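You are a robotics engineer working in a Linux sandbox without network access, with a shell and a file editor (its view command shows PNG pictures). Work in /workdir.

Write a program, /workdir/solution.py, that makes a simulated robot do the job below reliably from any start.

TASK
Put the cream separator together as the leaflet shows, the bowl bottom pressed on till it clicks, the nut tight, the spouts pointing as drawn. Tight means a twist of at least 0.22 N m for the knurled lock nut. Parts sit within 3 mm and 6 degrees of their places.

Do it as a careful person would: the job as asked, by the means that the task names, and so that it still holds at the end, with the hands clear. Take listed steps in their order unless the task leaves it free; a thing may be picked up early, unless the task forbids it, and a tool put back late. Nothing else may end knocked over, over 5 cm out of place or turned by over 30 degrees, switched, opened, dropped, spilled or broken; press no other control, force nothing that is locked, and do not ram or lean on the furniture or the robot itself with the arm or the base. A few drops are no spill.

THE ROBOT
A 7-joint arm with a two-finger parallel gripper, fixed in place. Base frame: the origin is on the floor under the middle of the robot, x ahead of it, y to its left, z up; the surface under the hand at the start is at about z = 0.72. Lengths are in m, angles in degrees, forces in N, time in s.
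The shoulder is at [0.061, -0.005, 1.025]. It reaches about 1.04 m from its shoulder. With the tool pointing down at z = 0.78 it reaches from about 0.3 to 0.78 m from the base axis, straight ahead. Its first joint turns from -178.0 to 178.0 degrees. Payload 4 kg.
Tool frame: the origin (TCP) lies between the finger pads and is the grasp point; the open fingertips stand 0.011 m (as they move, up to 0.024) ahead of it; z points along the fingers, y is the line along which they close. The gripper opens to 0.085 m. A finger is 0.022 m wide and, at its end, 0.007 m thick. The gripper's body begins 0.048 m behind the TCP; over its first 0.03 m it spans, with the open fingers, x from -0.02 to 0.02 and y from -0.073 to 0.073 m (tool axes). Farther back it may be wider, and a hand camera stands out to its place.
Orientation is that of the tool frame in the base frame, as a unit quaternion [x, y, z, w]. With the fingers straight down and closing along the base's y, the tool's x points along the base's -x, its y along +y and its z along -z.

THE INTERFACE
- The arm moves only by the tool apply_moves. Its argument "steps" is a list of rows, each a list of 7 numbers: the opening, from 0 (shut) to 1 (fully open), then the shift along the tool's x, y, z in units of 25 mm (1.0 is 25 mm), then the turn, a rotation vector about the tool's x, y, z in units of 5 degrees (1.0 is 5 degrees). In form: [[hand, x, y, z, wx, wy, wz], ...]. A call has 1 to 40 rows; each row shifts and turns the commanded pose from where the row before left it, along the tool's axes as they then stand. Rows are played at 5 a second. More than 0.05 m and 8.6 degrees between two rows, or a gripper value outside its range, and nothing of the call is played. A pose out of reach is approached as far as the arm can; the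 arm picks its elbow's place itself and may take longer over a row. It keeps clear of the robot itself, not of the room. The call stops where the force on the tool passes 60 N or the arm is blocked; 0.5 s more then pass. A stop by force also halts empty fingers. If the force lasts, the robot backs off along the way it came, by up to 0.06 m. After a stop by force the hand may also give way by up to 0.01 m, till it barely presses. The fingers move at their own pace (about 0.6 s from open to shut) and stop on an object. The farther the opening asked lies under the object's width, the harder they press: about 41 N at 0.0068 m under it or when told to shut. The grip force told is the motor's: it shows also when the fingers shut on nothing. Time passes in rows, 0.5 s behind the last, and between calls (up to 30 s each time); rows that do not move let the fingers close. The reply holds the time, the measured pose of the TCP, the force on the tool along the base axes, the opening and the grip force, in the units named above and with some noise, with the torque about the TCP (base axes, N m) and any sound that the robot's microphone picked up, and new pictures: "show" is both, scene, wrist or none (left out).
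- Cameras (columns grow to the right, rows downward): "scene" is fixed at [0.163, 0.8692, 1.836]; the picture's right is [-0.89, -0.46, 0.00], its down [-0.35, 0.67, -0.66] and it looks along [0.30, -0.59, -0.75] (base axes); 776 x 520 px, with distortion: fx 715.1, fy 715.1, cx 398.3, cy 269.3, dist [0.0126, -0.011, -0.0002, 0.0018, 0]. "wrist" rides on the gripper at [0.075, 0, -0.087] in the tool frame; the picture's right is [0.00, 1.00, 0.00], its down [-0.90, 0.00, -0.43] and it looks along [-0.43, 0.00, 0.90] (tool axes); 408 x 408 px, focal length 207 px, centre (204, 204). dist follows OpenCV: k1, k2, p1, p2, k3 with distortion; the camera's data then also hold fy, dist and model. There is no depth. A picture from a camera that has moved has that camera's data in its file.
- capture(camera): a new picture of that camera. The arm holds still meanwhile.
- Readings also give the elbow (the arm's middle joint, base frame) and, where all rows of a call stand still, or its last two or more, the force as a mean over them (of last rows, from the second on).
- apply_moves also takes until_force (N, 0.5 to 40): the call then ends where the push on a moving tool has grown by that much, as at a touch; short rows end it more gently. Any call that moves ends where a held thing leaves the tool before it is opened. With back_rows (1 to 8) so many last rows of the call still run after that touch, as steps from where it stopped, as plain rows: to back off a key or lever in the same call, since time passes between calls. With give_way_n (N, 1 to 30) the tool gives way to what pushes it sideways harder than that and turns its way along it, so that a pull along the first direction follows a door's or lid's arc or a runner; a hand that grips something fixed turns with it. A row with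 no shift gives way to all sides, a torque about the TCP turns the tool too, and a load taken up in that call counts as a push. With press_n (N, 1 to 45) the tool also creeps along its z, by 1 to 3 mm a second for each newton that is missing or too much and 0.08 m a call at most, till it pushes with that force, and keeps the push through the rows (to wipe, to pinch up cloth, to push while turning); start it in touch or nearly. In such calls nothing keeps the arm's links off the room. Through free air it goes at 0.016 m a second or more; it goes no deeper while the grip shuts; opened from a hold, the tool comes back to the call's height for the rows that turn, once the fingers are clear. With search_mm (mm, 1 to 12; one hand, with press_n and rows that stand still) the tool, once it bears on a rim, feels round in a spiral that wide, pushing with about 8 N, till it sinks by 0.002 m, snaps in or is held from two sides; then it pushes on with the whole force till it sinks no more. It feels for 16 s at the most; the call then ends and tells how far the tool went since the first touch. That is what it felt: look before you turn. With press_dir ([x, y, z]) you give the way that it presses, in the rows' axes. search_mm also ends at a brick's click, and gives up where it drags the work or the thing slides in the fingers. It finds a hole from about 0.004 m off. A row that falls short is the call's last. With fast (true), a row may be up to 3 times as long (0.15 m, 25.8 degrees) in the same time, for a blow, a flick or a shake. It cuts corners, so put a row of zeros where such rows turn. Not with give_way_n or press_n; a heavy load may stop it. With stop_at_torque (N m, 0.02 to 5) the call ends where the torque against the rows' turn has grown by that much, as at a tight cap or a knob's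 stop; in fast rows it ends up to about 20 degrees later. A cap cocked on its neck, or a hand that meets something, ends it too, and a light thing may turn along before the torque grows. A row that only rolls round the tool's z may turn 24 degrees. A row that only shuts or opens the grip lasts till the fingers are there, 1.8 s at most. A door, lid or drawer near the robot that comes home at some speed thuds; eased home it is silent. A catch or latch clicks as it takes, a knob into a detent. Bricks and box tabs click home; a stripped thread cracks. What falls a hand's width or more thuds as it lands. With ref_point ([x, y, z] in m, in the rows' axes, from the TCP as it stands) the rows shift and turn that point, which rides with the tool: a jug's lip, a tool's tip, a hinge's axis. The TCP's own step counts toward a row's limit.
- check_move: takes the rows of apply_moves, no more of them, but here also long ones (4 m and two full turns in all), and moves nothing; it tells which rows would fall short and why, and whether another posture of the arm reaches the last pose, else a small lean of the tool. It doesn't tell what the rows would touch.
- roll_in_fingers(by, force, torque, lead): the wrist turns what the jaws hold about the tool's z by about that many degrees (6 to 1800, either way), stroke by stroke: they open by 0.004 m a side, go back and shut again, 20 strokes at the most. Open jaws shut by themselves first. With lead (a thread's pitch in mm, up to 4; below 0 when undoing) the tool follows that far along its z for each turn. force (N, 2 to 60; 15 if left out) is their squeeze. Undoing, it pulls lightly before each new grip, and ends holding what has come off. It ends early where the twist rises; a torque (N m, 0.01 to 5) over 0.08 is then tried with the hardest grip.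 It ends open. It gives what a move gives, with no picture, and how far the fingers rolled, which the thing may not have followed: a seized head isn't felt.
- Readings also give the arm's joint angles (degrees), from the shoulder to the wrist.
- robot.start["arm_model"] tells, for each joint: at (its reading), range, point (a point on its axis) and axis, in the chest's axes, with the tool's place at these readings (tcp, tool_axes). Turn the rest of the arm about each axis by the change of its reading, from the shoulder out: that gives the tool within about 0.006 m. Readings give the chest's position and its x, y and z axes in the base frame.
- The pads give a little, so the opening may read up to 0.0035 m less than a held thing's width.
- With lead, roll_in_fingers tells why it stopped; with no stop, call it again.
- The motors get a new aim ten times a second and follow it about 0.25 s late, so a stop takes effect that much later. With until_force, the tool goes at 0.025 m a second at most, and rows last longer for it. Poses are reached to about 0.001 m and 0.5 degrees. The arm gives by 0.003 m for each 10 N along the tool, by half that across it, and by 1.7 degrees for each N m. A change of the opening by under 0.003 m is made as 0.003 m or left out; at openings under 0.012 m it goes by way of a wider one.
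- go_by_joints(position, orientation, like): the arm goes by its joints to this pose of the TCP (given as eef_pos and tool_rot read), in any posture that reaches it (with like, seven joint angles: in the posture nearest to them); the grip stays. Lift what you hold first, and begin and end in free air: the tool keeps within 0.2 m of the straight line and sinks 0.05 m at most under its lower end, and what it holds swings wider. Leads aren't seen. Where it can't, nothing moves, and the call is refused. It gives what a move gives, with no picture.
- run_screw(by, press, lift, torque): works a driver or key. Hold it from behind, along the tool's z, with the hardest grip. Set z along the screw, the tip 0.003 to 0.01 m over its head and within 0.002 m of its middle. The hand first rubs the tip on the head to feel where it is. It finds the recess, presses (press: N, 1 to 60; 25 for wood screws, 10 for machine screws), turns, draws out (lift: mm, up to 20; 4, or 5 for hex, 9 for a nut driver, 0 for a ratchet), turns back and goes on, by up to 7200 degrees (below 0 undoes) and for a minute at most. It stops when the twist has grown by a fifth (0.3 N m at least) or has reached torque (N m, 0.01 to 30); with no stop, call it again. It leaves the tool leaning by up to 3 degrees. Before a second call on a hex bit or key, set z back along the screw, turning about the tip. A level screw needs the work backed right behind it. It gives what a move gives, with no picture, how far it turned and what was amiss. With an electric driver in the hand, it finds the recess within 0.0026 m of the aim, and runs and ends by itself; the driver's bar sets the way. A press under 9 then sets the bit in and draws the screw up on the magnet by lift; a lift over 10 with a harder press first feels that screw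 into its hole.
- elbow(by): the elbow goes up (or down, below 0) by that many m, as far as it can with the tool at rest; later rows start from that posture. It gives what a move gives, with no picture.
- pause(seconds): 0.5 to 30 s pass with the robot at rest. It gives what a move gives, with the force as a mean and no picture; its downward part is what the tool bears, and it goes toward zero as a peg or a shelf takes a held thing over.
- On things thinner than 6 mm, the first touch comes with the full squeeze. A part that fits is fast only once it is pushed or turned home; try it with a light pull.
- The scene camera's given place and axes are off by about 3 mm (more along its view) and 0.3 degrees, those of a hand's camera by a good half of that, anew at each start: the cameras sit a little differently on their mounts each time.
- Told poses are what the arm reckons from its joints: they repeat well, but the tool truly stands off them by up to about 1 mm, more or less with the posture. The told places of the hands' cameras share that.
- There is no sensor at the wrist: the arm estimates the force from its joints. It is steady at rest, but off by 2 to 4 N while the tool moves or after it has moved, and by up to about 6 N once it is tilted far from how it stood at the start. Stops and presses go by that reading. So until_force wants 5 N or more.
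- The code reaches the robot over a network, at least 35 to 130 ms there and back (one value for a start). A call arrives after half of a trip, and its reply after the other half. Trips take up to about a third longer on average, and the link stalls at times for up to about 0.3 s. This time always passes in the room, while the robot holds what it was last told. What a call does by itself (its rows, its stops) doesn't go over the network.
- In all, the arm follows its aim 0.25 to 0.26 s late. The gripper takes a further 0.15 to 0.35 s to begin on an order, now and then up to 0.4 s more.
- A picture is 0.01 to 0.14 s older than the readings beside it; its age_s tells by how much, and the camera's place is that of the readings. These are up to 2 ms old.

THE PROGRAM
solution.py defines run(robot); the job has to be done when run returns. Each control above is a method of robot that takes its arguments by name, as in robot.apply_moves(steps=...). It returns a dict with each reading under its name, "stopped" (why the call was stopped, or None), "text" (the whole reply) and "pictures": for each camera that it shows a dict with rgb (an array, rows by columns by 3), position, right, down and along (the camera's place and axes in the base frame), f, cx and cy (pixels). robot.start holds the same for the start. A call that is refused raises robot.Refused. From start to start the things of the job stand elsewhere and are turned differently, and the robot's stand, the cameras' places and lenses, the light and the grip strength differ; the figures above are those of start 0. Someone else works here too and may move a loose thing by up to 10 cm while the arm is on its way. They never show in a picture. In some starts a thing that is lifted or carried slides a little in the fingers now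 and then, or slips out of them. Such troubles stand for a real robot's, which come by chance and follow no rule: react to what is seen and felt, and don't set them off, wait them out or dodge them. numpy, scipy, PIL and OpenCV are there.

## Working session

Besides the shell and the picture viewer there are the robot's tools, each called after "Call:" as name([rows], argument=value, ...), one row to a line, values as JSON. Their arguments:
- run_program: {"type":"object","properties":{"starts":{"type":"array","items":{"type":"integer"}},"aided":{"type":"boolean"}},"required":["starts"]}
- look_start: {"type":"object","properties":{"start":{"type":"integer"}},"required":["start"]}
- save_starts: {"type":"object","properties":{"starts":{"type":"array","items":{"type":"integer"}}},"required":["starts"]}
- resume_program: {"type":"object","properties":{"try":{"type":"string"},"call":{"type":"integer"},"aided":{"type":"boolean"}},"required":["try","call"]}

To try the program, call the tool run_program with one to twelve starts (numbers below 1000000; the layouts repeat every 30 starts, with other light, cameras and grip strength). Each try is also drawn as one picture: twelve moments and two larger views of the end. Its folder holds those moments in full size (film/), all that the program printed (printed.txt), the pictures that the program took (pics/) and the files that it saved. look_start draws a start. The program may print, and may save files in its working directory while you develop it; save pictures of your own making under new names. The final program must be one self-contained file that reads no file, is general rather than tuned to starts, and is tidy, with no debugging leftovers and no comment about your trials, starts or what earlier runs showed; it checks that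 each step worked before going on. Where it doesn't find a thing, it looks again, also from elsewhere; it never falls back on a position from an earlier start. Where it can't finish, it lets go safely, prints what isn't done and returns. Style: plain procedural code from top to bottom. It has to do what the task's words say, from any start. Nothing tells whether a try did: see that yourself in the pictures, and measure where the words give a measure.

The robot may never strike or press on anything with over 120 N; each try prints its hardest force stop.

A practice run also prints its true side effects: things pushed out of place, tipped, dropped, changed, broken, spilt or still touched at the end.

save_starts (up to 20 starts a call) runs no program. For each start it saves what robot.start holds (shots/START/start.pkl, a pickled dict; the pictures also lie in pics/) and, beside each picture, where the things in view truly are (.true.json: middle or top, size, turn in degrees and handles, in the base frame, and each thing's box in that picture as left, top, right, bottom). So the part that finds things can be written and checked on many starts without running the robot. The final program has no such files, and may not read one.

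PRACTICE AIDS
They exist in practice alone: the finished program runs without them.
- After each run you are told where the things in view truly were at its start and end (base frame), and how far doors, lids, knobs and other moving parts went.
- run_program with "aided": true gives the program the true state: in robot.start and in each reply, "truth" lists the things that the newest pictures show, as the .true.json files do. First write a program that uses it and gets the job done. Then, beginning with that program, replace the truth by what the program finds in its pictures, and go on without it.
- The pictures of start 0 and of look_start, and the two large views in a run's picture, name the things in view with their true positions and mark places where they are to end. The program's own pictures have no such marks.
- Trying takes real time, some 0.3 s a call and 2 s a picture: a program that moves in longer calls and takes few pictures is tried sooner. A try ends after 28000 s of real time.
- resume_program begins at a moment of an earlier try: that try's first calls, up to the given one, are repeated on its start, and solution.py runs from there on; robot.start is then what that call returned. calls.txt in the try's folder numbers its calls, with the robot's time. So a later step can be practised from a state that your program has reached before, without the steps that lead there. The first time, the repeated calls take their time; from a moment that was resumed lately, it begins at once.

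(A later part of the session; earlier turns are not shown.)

```bash
cd /workdir/dev; ls; cat build.sh; wc -l src/*.py
```

```text
_res.py
a.txt
b.txt
bias.py
build.sh
bundle.py
cands.pkl
dr.py
drop.py
drop2.py
e1.py
e2.py
e3.py
e4.py
e5.py
ed.py
ev.py
ex1.py
ex2.py
ex3.py
ex4.py
f15.sh
found.pkl
geo.py
gm.py
hook.py
hough.py
kin.py
leaf.py
lg.py
m1.png
m2.png
m3.png
mont.py
off.py
offs.py
p1.py
pincands.pkl
pins.pkl
pins.py
pinsets.pkl
pinsets.py
pintrue.pkl
prof.py
pv.py
pw.py
r.sh
rd.py
res.py
ringdrop.py
sh.py
shades.pkl
slips.py
sm.py
src
src_v1
src_v2
src_v3
src_v4
src_v5
src_v6
src_v7
src_v8
src_v9
t1.py
t10.py
t11.py
t12.py
t13.py
t14.py
t15.py
t16.py
t17.py
t18.py
t19.py
t2.py
t20.py
t21.py
t22.py
t23.py
t24.py
t25.py
t26.py
t27.py
t28.py
t29.py
t3.py
t30.py
t31.py
t32.py
t33.py
t34.py
t35.py
t36.py
t37.py
t38.py
t39.py
t4.py
t40.py
t41.py
t42.py
t43.py
t44.py
t45.py
t46.py
t47.py
t48.py
t49.py
t5.py
t50.py
t51.py
t52.py
t53.py
t54.py
t55.py
t56.py
t57.py
t58.py
t59.py
t6.py
t60.py
t61.py
t62.py
t63.py
t64.py
t65.py
t7.py
t8.py
t9.py
towerdrop.py
tr.py
ts.py
tw.py
vis.py
x1.py
x2.py
x3.py
x4.py
x5.py
x6.py
x7.py
x8.py
xlib.py
yaw.py
#!/bin/sh
# build.sh [extra files]: concatenates the sources (and development hooks) into solution.py
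cd /workdir/dev
python3 - "$@" <<'P'
import glob,sys
t='\n\n\n'.join(open(f).read().strip('\n') for f in sorted(glob.glob('src/*.py')))+'\n'
for f in sys.argv[1:]: t+=open(f).read()
open('/workdir/solution.py','w').write(t);compile(t,'s','exec')
P
   28 src/a_head.py
  150 src/b_shapes.py
   93 src/c_geom.py
  221 src/d_vision.py
  246 src/e_find.py
  251 src/f_arm.py
  177 src/g_plan.py
  292 src/h_look.py
  367 src/i_steps.py
 1825 total
```

```bash
cd /workdir/dev; cat src/a_head.py; cat src/i_steps.py
```

```text
"""Assembles the cream separator as its leaflet shows.

Every part is described by its turned profile. The parts are found by fitting
their edges to pictures, taken in the order of the leaflet, measured in the
hand, set down by feel, and checked in their seats before the next one follows.
"""
import cv2
import numpy as np
from scipy.ndimage import maximum_filter
from scipy.optimize import linear_sum_assignment
from scipy.spatial.transform import Rotation

MM = 0.001
UP = np.array([0.0, 0.0, 1.0])
DOWN = np.diag([1.0, -1.0, -1.0, 1.0])          # turns an upright frame into a tool that points down
TABLE = 0.72                                    # height of the table
TRAY = 0.007                                    # thickness of the mats
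WALL, CURTAINS = 0.6, 0.48                      # how far the wall and its curtains are to the right of the base
WINDOW = (-0.35, 0.27)                          # the stretch between the curtains, towards the base's front
SHOULDER = np.array([0.061, -0.005, 1.025])
WRIST = 0.31                                    # from the TCP back to the wrist
SPAN = 0.085                                    # the gripper's full opening
CELL = 0.003                                    # mesh of the grid on which parts are searched for
FAINT = 0.01                                    # slope of brightness at which an edge begins to count
SEEN, CERTAIN = 0.35, 0.47                      # share of its edges that shows a part where expected, or anywhere

STATE = {}

def gripping():
    """Whether something keeps the jaws from shutting as far as they are told to; a light pinch can only be seen."""
    return STATE["pinching"] or STATE["reading"]["width"] > STATE["opening"] * SPAN + 0.0013


def open_for(grip):
    set_opening((grip["width"] + grip["play"]) * MM)


def let_go():
    """Opens the hand; a part that is no longer in it is taken to lie on the table below."""
    frame = tool() @ STATE["grip"]
    STATE["held"]["frame"] = frame if gripping() else at_height(frame, TABLE)
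    open_for(STATE["jaws"])
    STATE["held"] = None


def hand_for(frame):
    return frame @ inverse(STATE["grip"])


def grasp(thing):
    """Looks closely at the part and grips it; tells what went wrong, or None."""
    name, views = thing["name"], []
    for extra, shift, tilt in ((0.06, 2.5, 5), (0, 1, 3)):
        grip, hold = plan_grip(thing, STATE["survey"] + 3 * STATE["search"] + views)
        if grip is None:
            return "there is no way to grip it"
        open_for(grip)
        target = thing["frame"] @ hold
        way = approach(thing["frame"], target)
        sunk = extent(name, thing["frame"])[1] - apply(target, fingertips(grip))[:, 2].min()
        near = (max(sunk, 0) + 0.012) / way[2]
        above = in_reach(shifted(target, way * (near + extra)))
        close_by = views and above is not None and np.allclose(tool()[:3, :3], above[:3, :3], atol=0.4)
        trouble = move(above, until_force=12) if close_by and apart(tool(), above) < 0.05 else travel(above)
        if trouble:
            thing["tried"].append(target)
            return trouble
        views.append(look())
        if not refit_lying(thing, views[-1:], shift, tilt) or not refit_lying(thing, views, 1, 2):
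            thing["missed"].append(thing["frame"])
            return "it is not where it was"
    target = thing["frame"] @ hold
    thing["tried"].append(target)
    above = shifted(target, way * (near - 0.007))
    stopped = move(above, until_force=12) or move(target, 0.005, until_force=7)
    if stopped and (tool() - target)[:3, 3] @ way > 0.0035:
        move(shifted(tool(), way * near))
        return "the fingers met something"
    if "pinch" in grip:
        move(shifted(target, -way * 0.004), 0.002, until_force=7)
    squeezes = grip.get("pinch", [SQUEEZE])
    set_opening((grip["width"] - squeezes[len(thing["tried"]) % len(squeezes)]) * MM)
    STATE["pinching"] = "pinch" in grip
    if not gripping():
        open_for(grip)
        move(above)
        return "the fingers missed it"
    STATE.update(held=thing, jaws=grip, grip=inverse(tool()) @ thing["frame"])
    return None


def lift(thing):
    """Lifts the gripped part clear and measures it in the hand; tells what went wrong, or None."""
    way = thing["frame"][:3, 2] if lean(thing["frame"]) < 25 else UP
    if move(shifted(tool(), way * 0.03), 0.008, until_force=20):
        let_go()
        return "it did not come along"
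    return back_off() or (None if gripping() and refit_held(look()) else "it is not in the hand")


def set_down(thing):
    """Lets go of the held part on a free stretch of the table; tells what is to be done about it."""
    plan = plan_setting_down(thing, STATE["jaws"], inverse(STATE["grip"]))
    trouble = travel(shifted(hand_for(plan[1]), UP * 0.06)) if plan else "there is no place to set it down"
    if trouble:
        return trouble
    move(shifted(hand_for(plan[1]), -UP * TRAY), 0.005, until_force=7)
    let_go()
    return "it was set down to be taken anew"


def empty_hand():
    """Sets down what the hand holds, right where it is if there is no better place."""
    if STATE["held"] and gripping():
        set_down(STATE["held"])
    if STATE["held"] and gripping():
        move(at_height(tool(), TABLE), 0.005, until_force=7)
    if STATE["held"]:
        let_go()
    back_off()


def make_room(thing):
    """Sets aside the wide part that stands nearest to this one, if that hems it in."""
    place = pose(middle(thing["name"], thing["frame"]))
    gaps = [(apart(other["frame"], place) - PARTS[other["name"]]["radius"], other) for other in STATE["things"]
            if other is not thing and not other["done"] and other["frame"] is not None
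            and PARTS[other["name"]]["radius"] > 0.05]
    other = min([(0.08, None), *gaps], key=lambda gap: gap[0])[1]
    if other:
        grasp(other) or lift(other)
        empty_hand()


def carry_over_seat(thing):
    """Brings the held part beside its seat and measures both; tells what went wrong, or None."""
    name = thing["name"]
    for found_anew in (False, True):
        plan = plan_seating(thing, STATE["jaws"], inverse(STATE["grip"]))
        if plan is None:
            return set_down(thing)
        seat = plan[1]
        STATE["turn"] = pose(axes=rot_z(heading(seat) - heading(seat_of(thing))))
        aside = (seat - hand_for(seat) @ STATE["eye"])[:3, 3] * [1, 1, 0]
        aside *= max(PARTS[name]["radius"], 0.025) / np.linalg.norm(aside)
        trouble = travel(in_reach(hand_for(shifted(at_height(seat, tower_top() + 0.035), aside))))
        if trouble:
            return trouble
        view = look()
        if not gripping() or not refit_held(view):
            return "it is not in the hand"
        if refit_support(thing_named(SEATS[name]["on"]), view) or found_anew:
            return None
        if not find_tower():
            return "the separator was not found"


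def lower(thing):
    """Lowers the held part into its seat by feel; tells what went wrong, or None."""
    name = thing["name"]
    seat = seat_of(thing) @ STATE["turn"]
    mouth = TABLE + SEATS[name]["mouth"] * MM
    trouble = move(hand_for(at_height(seat, tower_top() + 0.016)))
    if trouble or not gripping() or not refit_held(look()):
        return trouble or "it is not in the hand"
    tips = apply(inverse(STATE["grip"]), fingertips(STATE["jaws"]))[:, 2].min()
    lowest = seat[2, 3] + SEATS[name].get("floor", -100) * MM - tips
    end = max(lowest, seat[2, 3] - 0.006)
    stages = [(height, 0.005) for height in (tower_top() + 0.008, mouth + 0.003) if height > end] + [(end, 0.002)]
    STATE["sounds"] = ""
    touched = any(move(hand_for(at_height(seat, height)), pace, until_force=7) for height, pace in stages)
    for search in (False, True, True):
        if search:
            feel("apply_moves", steps=still(10), press_n=10, search_mm=3, press_dir=list(tool()[:3, :3].T @ -UP))
            move(at_height(STATE["aim"], hand_for(at_height(seat, end))[2, 3]), 0.002, until_force=7)
        if not gripping():
            return "it is not in the hand"
        if (tool() @ STATE["grip"])[2, 3] < max(lowest, seat[2, 3]) + 0.003:
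            return None if touched or name != "bowl bottom" else "there is nothing under it"
    return "it did not go into its seat"


def press_home(bowl):
    """Presses the held bowl bottom on till it clicks; tells what went wrong, or None."""
    for deeper in (0, 0, 0.003):
        feel("apply_moves", steps=still(12), press_n=45, press_dir=list(tool()[:3, :3].T @ -UP))
        if deeper:
            rise(-deeper, 0.001)
        if "snap" in STATE["sounds"] or "click" in STATE["sounds"]:
            bowl["fast"] = True
            return None
    return "it did not click"


def put(thing):
    """Takes the part unless it is held, seats it and lets go of it; tells what went wrong, or None."""
    trouble = None if STATE["held"] else grasp(thing) or lift(thing)
    trouble = trouble or carry_over_seat(thing) or lower(thing)
    trouble = trouble or (press_home(thing) if thing["name"] == "bowl bottom" else None)
    if not trouble:
        let_go()
    return trouble


def check(thing, seat):
    """Takes the hand away and looks, from all sides if in doubt, whether the part sits in this seat."""
    top = max(tower_top(), seat[2, 3] + PARTS[thing["name"]]["height"])
    rise(0.03, 0.01)
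    rise(max(top + 0.04 - tool()[2, 3], 0.005))
    seated = sits_at(thing, seat, [look()]) or sits_at(thing, seat, look_around(seat[:3, 3], top + 0.04))
    return None if seated else "it does not sit right"


def unhook(ring):
    """Lifts the ring that hangs over the rim of the bowl bottom back onto it, held lightly from outside."""
    seat, width = seat_of(ring), 2 * PARTS[ring["name"]]["radius"] - 0.004
    off = (ring["frame"] - seat)[:3, 3] * [1, 1, 0]
    turn = (np.degrees(np.arctan2(off[1], off[0])) - bearing(seat) + 90) % 180 - 90
    home = hand_over(seat[:3, 3] + UP * (fingertip(width) + 0.5 * MM), 0, turn)
    home = shifted(home, 0.007 * off / np.linalg.norm(off))
    set_opening(width + 0.018)
    trouble = travel(shifted(home, off + UP * 0.07))
    if trouble:
        return trouble
    move(shifted(home, off), 0.003, until_force=7)
    set_opening(width)
    rise(0.011, 0.002)
    move(shifted(home, UP * 0.011), 0.002, until_force=7)
    set_opening(width + 0.018)
    return None


def centre(ring):
    """Pinches the seated ring flush with the rim of the bowl bottom, both ways; tells what went wrong, or None."""
    seat, width = seat_of(ring), 2 * PARTS["bowl bottom"]["radius"] + 0.5 * MM
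    place = seat[:3, 3] + UP * (fingertip(width) - 0.5 * MM)
    back_off()
    set_opening(width + 0.015)
    trouble = travel(hand_over(place + UP * 0.06, 0, -45))
    if trouble:
        return trouble
    move(hand_over(place + UP * 0.012, 0, -45), 0.01, until_force=7)
    for turn in (-45, 45):
        move(hand_over(place, 0, turn), 0.003, until_force=7)
        set_opening(width)
        set_opening(width + 0.015)
    return check(ring, seat)


def tighten(nut):
    """Screws down the nut that sits on its thread; tells what went wrong, or None."""
    grip, seat = GRIPS[nut["name"]][0], shifted(seat_of(nut), -UP * NUT_TRAVEL * MM)
    place = seat[:3, 3] + UP * (0.0055 + fingertip(grip["width"] * MM))
    open_for(grip)
    trouble = travel(hand_over(place + UP * 0.035))
    if trouble:
        return trouble
    move(hand_over(place), 0.005, until_force=7)
    if nut["fast"]:
        feel("roll_in_fingers", by=-400, force=40, lead=-NUT_PITCH)
    for _ in range(5):
        move(pose(place, rot_z(heading(tool() @ DOWN))) @ DOWN, 0.005)
        stopped = feel("roll_in_fingers", by=900, force=15, torque=NUT_TWIST, lead=NUT_PITCH)["stopped"]
        if stopped and "torque" in stopped:
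            nut["fast"] = True
            return check(nut, seat)
    nut.update(frame=turned_over(nut["name"], seat), seated=False, fast=False)
    back_off()
    return grasp(nut) or lift(nut) or "its thread did not take, so it is tried the other way up"


def misturn(thing):
    """By how many degrees the part is turned out of the direction that is drawn for it."""
    return wrap(heading(thing["frame"]) - heading(seat_of(thing)))


def find_nose(spout):
    """Measures which way the seated spout points, from all sides if in doubt; tells whether its nose was seen."""
    name, frame = spout["name"], spout["frame"]
    over = apply(frame, np.array([0.13 if spout["done"] else 0.06, 0, PARTS[name]["height"] + 0.07]))
    over -= rot_z(bearing(frame))[:, 0] * 0.06
    turned, clear = turned_to_mark(name, frame, look_from(over, 10), cover_for(spout))
    if clear < SEEN or abs(wrap(heading(turned) - heading(frame))) > 4:
        turned, clear = turned_to_mark(name, frame, look_around(over, over[2]), cover_for(spout))
    if clear >= SEEN:
        spout["frame"] = pose(frame[:3, 3], rot_z(heading(turned)))
    return clear >= SEEN


def align(thing):
    """Moves a wide part in its seat till it is on the axis and points as drawn; tells what went wrong, or None."""
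    seat = seat_of(thing)
    seat[:2, 3] = thing_named("bowl bottom")["frame"][:2, 3]
    for slack in np.array([1.7, 2.0, 2.3, 2.6, 3.0]) * MM:
        if "points" in SEATS[thing["name"]] and not find_nose(thing):
            return "its nose was not seen"
        if abs(misturn(thing)) < 2.5 and apart(thing["frame"], seat) < slack:
            return None
        trouble = grasp(thing)
        if trouble:
            return trouble
        for turn in np.linspace(misturn(thing), 0, int(abs(misturn(thing)) / 8) + 2):
            move(hand_for(seat @ pose(UP * MM, rot_z(turn))), 0.003, until_force=10)
        move(hand_for(shifted(seat, -UP * MM)), 0.002, until_force=7)
        let_go()
        trouble = check(thing, seat)
        if trouble:
            return trouble
    return "it does not stay in line"


def one_go(thing):
    """Does all that is still to do for this part; tells what went wrong, or None."""
    name, trouble = thing["name"], None
    if name == "rubber ring":
        off = np.inf if STATE["held"] else np.linalg.norm((thing["frame"] - seat_of(thing))[:3, 3])
        return (put(thing) if off > 0.022 else unhook(thing) if off > 0.006 else None) or centre(thing)
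    if not thing["seated"] and not thing["fast"]:
        trouble = put(thing) or check(thing, seat_of(thing))
    if name == "bowl bottom" and thing["fast"]:
        thing["frame"] = seat_of(thing) if trouble else thing["frame"]
        return None
    if name == "lock nut":
        return trouble or tighten(thing)
    return trouble or (align(thing) if PARTS[name]["radius"] > 0.05 else None)


def mount(thing):
    """Brings the part to its place, starting over after a mishap; tells why it could not, or None."""
    trouble = "it was not found" if thing["frame"] is None else None
    for _ in range(20):
        held_before = STATE["held"]
        if trouble and not held_before and not thing["fast"] and not find_again(thing):
            return "it was not found"
        trouble = one_go(thing)
        if trouble is None:
            thing["done"] = True
            return None
        print(f"{thing['name']}: {trouble}")
        if STATE["held"] and not gripping():
            let_go()
        back_off()
        if STATE["held"] and held_before:
            set_down(thing)
            back_off()
        if "no way to grip" in trouble and not on_tower(thing):
            make_room(thing)
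    return trouble


def take_off(thing):
    """Takes the topmost part off the separator and sets it down; tells what went wrong, or None."""
    thing["done"] = False
    for _ in range(5):
        grasp(thing) or lift(thing)
        empty_hand()
        if not find_again(thing) or not on_tower(thing):
            return None
    return "it could not be taken off"


def out_of_line(thing):
    """Whether this wide part of the separator has been turned, or pushed off the axis."""
    turned = "points" in SEATS[thing["name"]] and find_nose(thing) and abs(misturn(thing)) > 4.5
    return turned or apart(thing["frame"], thing_named("bowl bottom")["frame"]) > 0.003


def keep_in_line():
    """Takes the separator apart again down to a wide part that is out of line; tells what went wrong, or None."""
    for thing in tower()[1:-1]:
        if PARTS[thing["name"]]["radius"] > 0.05 and out_of_line(thing):
            print(f"{thing['name']}: it has been pushed out of line")
            STATE["setbacks"] += 1
            trouble = "the parts do not stay in line" if STATE["setbacks"] > 3 else None
            while not trouble and tower()[-1] is not thing:
                trouble = take_off(tower()[-1])
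            thing.update(done=False, seated=True)
            return trouble
    return None


def run(robot):
    prepare_parts()
    things = [dict(name=name, frame=None, seated=False, fast=False, done=name == "base", tried=[], missed=[])
              for name in ["base"] + ORDER]
    STATE.update(robot=robot, reading=robot.start, things=things, racks=[], mount=np.eye(4), leaflet=None,
                 search=[], held=None, pinching=False, opening=1.0, sounds="", setbacks=0)
    STATE["aim"] = tool()
    trouble = survey()
    while not trouble and len(tower()) < len(things):
        trouble = mount(things[len(tower())]) or keep_in_line()
    empty_hand()
    travel(in_reach(hand_over(tool()[:3, 3] + rot_z(bearing(tool())) @ [-0.15, 0, 0])))
    left = [thing["name"] for thing in things if not thing["done"]]
    print(f"Not done: {', '.join(left)} ({trouble})." if trouble else "The separator is put together.")
```

```bash
cd /workdir/dev; cat src/f_arm.py
```

```text
def arm_at(angles):
    """The tool's pose at these joint angles, and a point on each joint's axis with that axis."""
    model = STATE["robot"].start["arm_model"]
    frame, points, axes = pose(STATE["reading"]["chest position"]), [], []
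    for angle, at, point, axis in zip(angles, model["at"], np.array(model["point"]), np.array(model["axis"])):
        points.append(apply(frame, point))
        axes.append(frame[:3, :3] @ axis)
        turn = rot(axis / np.linalg.norm(axis) * np.radians(angle - at))
        frame = frame @ pose(point - turn @ point, turn)
    return frame @ pose(model["tcp"], np.transpose(model["tool_axes"])), np.array(points), np.array(axes)


def joints_for(target):
    """Joint angles that reach this pose with the elbow up, or None."""
    reach = np.linalg.norm(apply(target, -WRIST * UP) - SHOULDER)
    if not 0.27 < reach < 0.722:
        return None
    angles = np.array([bearing(target), 35, 0, 75, 0, 65, wrap(heading(target @ DOWN) - bearing(target))])
    for _ in range(40):
        frame, points, axes = arm_at(angles)
        error = np.r_[target[:3, 3] - frame[:3, 3], 0.3 * rotvec(target[:3, :3] @ frame[:3, :3].T)]
        if np.linalg.norm(error) < 3e-4:
            angles = wrap(angles)
            low, high = np.transpose(STATE["robot"].start["arm_model"]["range"])
            return angles if (angles > low + 4).all() and (angles < high - 4).all() else None
        slope = np.r_[np.cross(axes, frame[:3, 3] - points).T, 0.3 * axes.T] * [1, 1, 0, 1, 1, 1, 1]
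        step = np.degrees(slope.T @ np.linalg.solve(slope @ slope.T + 1e-4 * np.eye(6), error))
        angles = angles + step * min(1, 25 / abs(step).max())
    return None


def bearing(frame):
    """The direction in which the shoulder sees this place."""
    return np.degrees(np.arctan2(frame[1, 3] - SHOULDER[1], frame[0, 3] - SHOULDER[0]))


def hand_over(place, tilt=0, turn=0):
    """The tool at this place with the camera on its outer side, leaning outward and turned by so much."""
    return pose(place, rot_z(bearing(pose(place))) @ rot([0, -np.radians(tilt), 0]) @ rot_z(turn)) @ DOWN


def in_reach(frame):
    """The same pose, drawn in towards the shoulder or pushed out from it as far as the arm needs."""
    outward = rot_z(bearing(frame))[:, 0]
    for shift in sorted(np.arange(-0.3, 0.15, 0.02), key=abs):
        if joints_for(shifted(frame, outward * shift)) is not None:
            return shifted(frame, outward * shift)
    return None


def hand_balls(width):
    """Balls (x, y, z, radius) in the tool frame that fill the fingers, the gripper, its camera and the wrist."""
    tip, gap = fingertip(width) / MM, width / 2 / MM
    finger = [(x, gap + 3.7, tip - back, 4) for x in (-7.5, 0, 7.5) for back in (3.7, 11, 19)]
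    finger += [(x, gap + 8, tip - 30, 8) for x in (-4, 4)]
    finger += [(0, gap + 19, tip - 46, 14), (0, 0.55 * gap + 36, tip - 65, 14), (0, 50, -82, 18)]
    body = [(0, 0, -88, 38), (0, 0, -125, 42), (80, 0, -97, 34), (45, 0, -128, 30)]
    body += [(0, 0, z, 48) for z in (-170, -210, -250, -290)]
    return np.array(finger + [(x, -y, z, r) for x, y, z, r in finger] + body) * MM


def part_balls(name, grip):
    """Small balls in the tool frame around a part that the hand holds."""
    rings = [circle(radius, height, 16) + [x, 0, 0] for x, radius, low, high in PARTS[name]["bulk"]
             for height in (low, (low + high) / 2, high)]
    points = apply(grip, np.vstack([np.zeros(3), *rings]) * MM)
    return np.c_[points, np.full(len(points), MM)]


def room_around(centres, radii, skip=()):
    """How near each of these sets of balls comes to the table, the leaflet, the wall and the things."""
    gap = np.where(radii > 0.01, centres[..., 2] - TABLE - TRAY, 1.0)
    for thing in STATE["things"] + STATE["racks"]:
        if thing["frame"] is not None and not any(thing is other for other in skip):
            x, y, z = np.moveaxis(apply(inverse(thing["frame"]), centres), 2, 0) / MM
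            for offset, radius, low, high in PARTS[thing["name"]]["bulk"]:
                out, over = np.hypot(x - offset, y) - radius, np.maximum(low - z, z - high)
                distance = np.hypot(np.maximum(out, 0), np.maximum(over, 0)) + np.minimum(np.maximum(out, over), 0)
                gap = np.minimum(gap, distance * MM)
            if thing["name"] == "base":
                gap = np.minimum(gap, (abs(np.dstack([x, y, z])) * MM - PLATE).max(2))
    if STATE["leaflet"] is not None:
        width, back, up = SHEET
        x, y, z = np.moveaxis(apply(inverse(STATE["leaflet"]), centres), 2, 0)
        gap = np.minimum(gap, np.max([(z * back - x * up) / np.hypot(back, up), abs(y) - width / 2, z - up], 0) - 0.008)
        front, right, _ = np.moveaxis(apply(inverse(STATE["table"]), centres), 2, 0)
        beside = np.minimum(front - WINDOW[0], WINDOW[1] - front)
        gap = np.minimum(gap, np.minimum(WALL - right, np.maximum(CURTAINS - right, beside)))
    return (gap - radii).min(1)


def clearance(tools, balls, skip=()):
    """The room around these balls in the tool frame at each of these poses of the tool."""
    tools = np.asarray(tools)
    return room_around(np.einsum("pij,nj->pni", tools[:, :3, :3], balls[:, :3]) + tools[:, None, :3, 3],
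                       balls[:, 3], skip)


def hand_clearance(tools, width=None):
    """The room around the hand and what it holds at each of these poses."""
    balls, held = hand_balls(width or STATE["reading"]["width"]), STATE["held"]
    if held:
        balls = np.vstack([balls, part_balls(held["name"], STATE["grip"])])
    return clearance(tools, balls, [held])


def forearm_clearance(postures):
    joints = np.array([arm_at(angles)[1] for angles in postures])
    return room_around(np.linspace(joints[:, 3], joints[:, 5], 7, axis=1), np.full(7, 0.055))


def reachable(targets):
    """Whether the arm reaches all these poses in much the same posture, with its forearm clear."""
    postures = []
    for target in targets:
        postures.append(joints_for(target))
        if postures[-1] is None or forearm_clearance(postures[-1:])[0] < 0.005:
            return False
    return np.ptp(postures, axis=0).max() < 60


def call(control, **arguments):
    """Uses one of the robot's controls and keeps its reading; a refusal counts as a stop."""
    try:
        STATE["reading"] = getattr(STATE["robot"], control)(**arguments)
    except STATE["robot"].Refused as refusal:
        STATE["reading"] = dict(STATE["reading"], stopped=f"refused: {refusal}", heard=None)
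    STATE["sounds"] += STATE["reading"].get("heard") or ""
    STATE["pinching"] &= "left the tool" not in (STATE["reading"]["stopped"] or "")
    return STATE["reading"]


def tool():
    return pose(STATE["reading"]["eef_pos"], Rotation.from_quat(STATE["reading"]["tool_rot"]).as_matrix())


def still(rows):
    return [[STATE["opening"], 0, 0, 0, 0, 0, 0]] * rows


def look():
    reading = call("apply_moves", steps=still(1), show="wrist")
    return make_view(reading["pictures"]["wrist"], tool(), reading["width"])


def set_opening(width):
    opening = float(np.clip(width / SPAN, 0, 1))
    if opening != STATE["opening"]:
        STATE.update(opening=opening, pinching=False)
        call("apply_moves", steps=still(2))


def move(target, pace=0.03, **options):
    """Goes straight to this pose in rows of at most this length; tells why it was stopped, or None."""
    for _ in range(2):
        start = STATE["aim"]
        way, turn = target[:3, 3] - start[:3, 3], rotvec(start[:3, :3].T @ target[:3, :3])
        count = int(min(max(np.linalg.norm(way) / pace, np.degrees(np.linalg.norm(turn)) / 6), 39)) + 1
        rows = [[STATE["opening"], *(way @ start[:3, :3] @ rot(turn * i / count) / count / 0.025),
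                 *(np.degrees(turn) / count / 5)] for i in range(count)]
        stopped = call("apply_moves", steps=np.array(rows).tolist(), **options)["stopped"]
        share = np.clip((tool() - start)[:3, 3] @ way / (way @ way + 1e-12), 0, 1) if stopped else 1
        STATE["aim"] = pose(start[:3, 3] + share * way, start[:3, :3] @ rot(share * turn))
        if np.linalg.norm((tool() - STATE["aim"])[:3, 3]) < 0.004:
            break
        STATE["aim"] = tool()
        if stopped:
            break
    return stopped


def rise(by, pace=0.03, **options):
    return move(shifted(STATE["aim"], UP * by), pace, **options)


def step_aside():
    """Goes sideways by the least that leaves the way up free, as from under a spout."""
    column = np.outer(np.arange(0, 0.2, 0.02), UP)
    for far in np.arange(0, 0.15, 0.02):
        ways = circle(far, 0, 12 if far else 1)
        rooms = [hand_clearance([shifted(tool(), step) for step in [*np.linspace(0, way, 8), *(way + column)]])
                 for way in ways]
        for room, way in sorted(zip(rooms, ways), key=lambda option: -option[0][4:].min()):
            if room.min() > min(room[0], 0.01) - 0.004 and (not far or reachable([shifted(tool(), way)])):
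                return move(shifted(tool(), way), 0.008, until_force=7) if far else None
    return None


def back_off():
    """Goes up till the hand, with what it holds or else wide open, is clear of everything."""
    step_aside()
    heights = np.arange(0.04, 0.2, 0.01)
    room = hand_clearance([shifted(tool(), UP * height) for height in heights], None if STATE["held"] else SPAN)
    return rise(heights[np.argmax(room >= min(0.012, room.max()))], 0.02)


def feel(control, **arguments):
    """Uses a control that finds its own way, and goes on from where it ends."""
    reading = call(control, **arguments)
    STATE["aim"] = tool()
    return reading


def swing(target, angles):
    """Goes by the joints to this pose and posture, in stages if the robot refuses the whole way at once."""
    for stages in (1, 8):
        postures = np.linspace(STATE["reading"]["joint angles"], angles, stages + 1)[1:]
        for stop, posture in zip([arm_at(posture)[0] for posture in postures[:-1]] + [target], postures):
            orientation = Rotation.from_matrix(stop[:3, :3]).as_quat()
            stopped = call("go_by_joints", position=stop[:3, 3].tolist(), orientation=orientation.tolist(),
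                           like=posture.tolist())["stopped"]
            STATE["aim"] = tool() if stopped else stop
            if stopped:
                break
        if not stopped or "refused" not in stopped:
            break
    return stopped


def way_to(target, upright):
    """Poses and postures on the lowest clear way to the target, with the hand upright halfway if asked; or None."""
    start, ways = tool(), []
    for height in (0, 0.9, 0.96, 1.02, 1.08, 1.14, 1.2)[upright:]:
        leave, come = ([in_reach(at_height(end, height))] * bool(height > end[2, 3] + 0.01) for end in (start, target))
        halfway = [in_reach(hand_over([*(start + target)[:2, 3] / 2, height]))] if upright else []
        stops = leave + halfway + come + [target]
        angles = [None if stop is None else joints_for(stop) for stop in stops]
        if all(a is not None for a in angles):
            legs = zip([STATE["reading"]["joint angles"]] + angles, angles)
            postures = np.vstack([np.linspace(a, b, 30) for a, b in legs])
            path = np.array([arm_at(posture)[0] for posture in postures])
            room = np.minimum(hand_clearance(path), forearm_clearance(postures))
            near_ends = [room[i] + 0.1 * np.linalg.norm(path[:, :2, 3] - path[i, :2, 3], axis=1) for i in (0, -1)]
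            ways.append(((room - np.minimum(np.min(near_ends, 0), 0.025)).min(), list(zip(stops, angles))))
            if ways[-1][0] > -0.003:
                break
    return max([(-0.015, None), *ways], key=lambda way: way[0])[1]


def travel(target):
    """Goes to a pose in free air; tells why it did not get there, or None."""
    if target is None or hand_clearance([target])[0] < -0.002:
        return "there is no room for the hand"
    for upright in (False, True):
        way = way_to(target, upright)
        trouble = None if way else "refused: there is no clear way"
        for stop, angles in way or []:
            trouble = trouble or swing(stop, angles)
        if trouble is None or "refused" not in trouble:
            break
    return trouble
```

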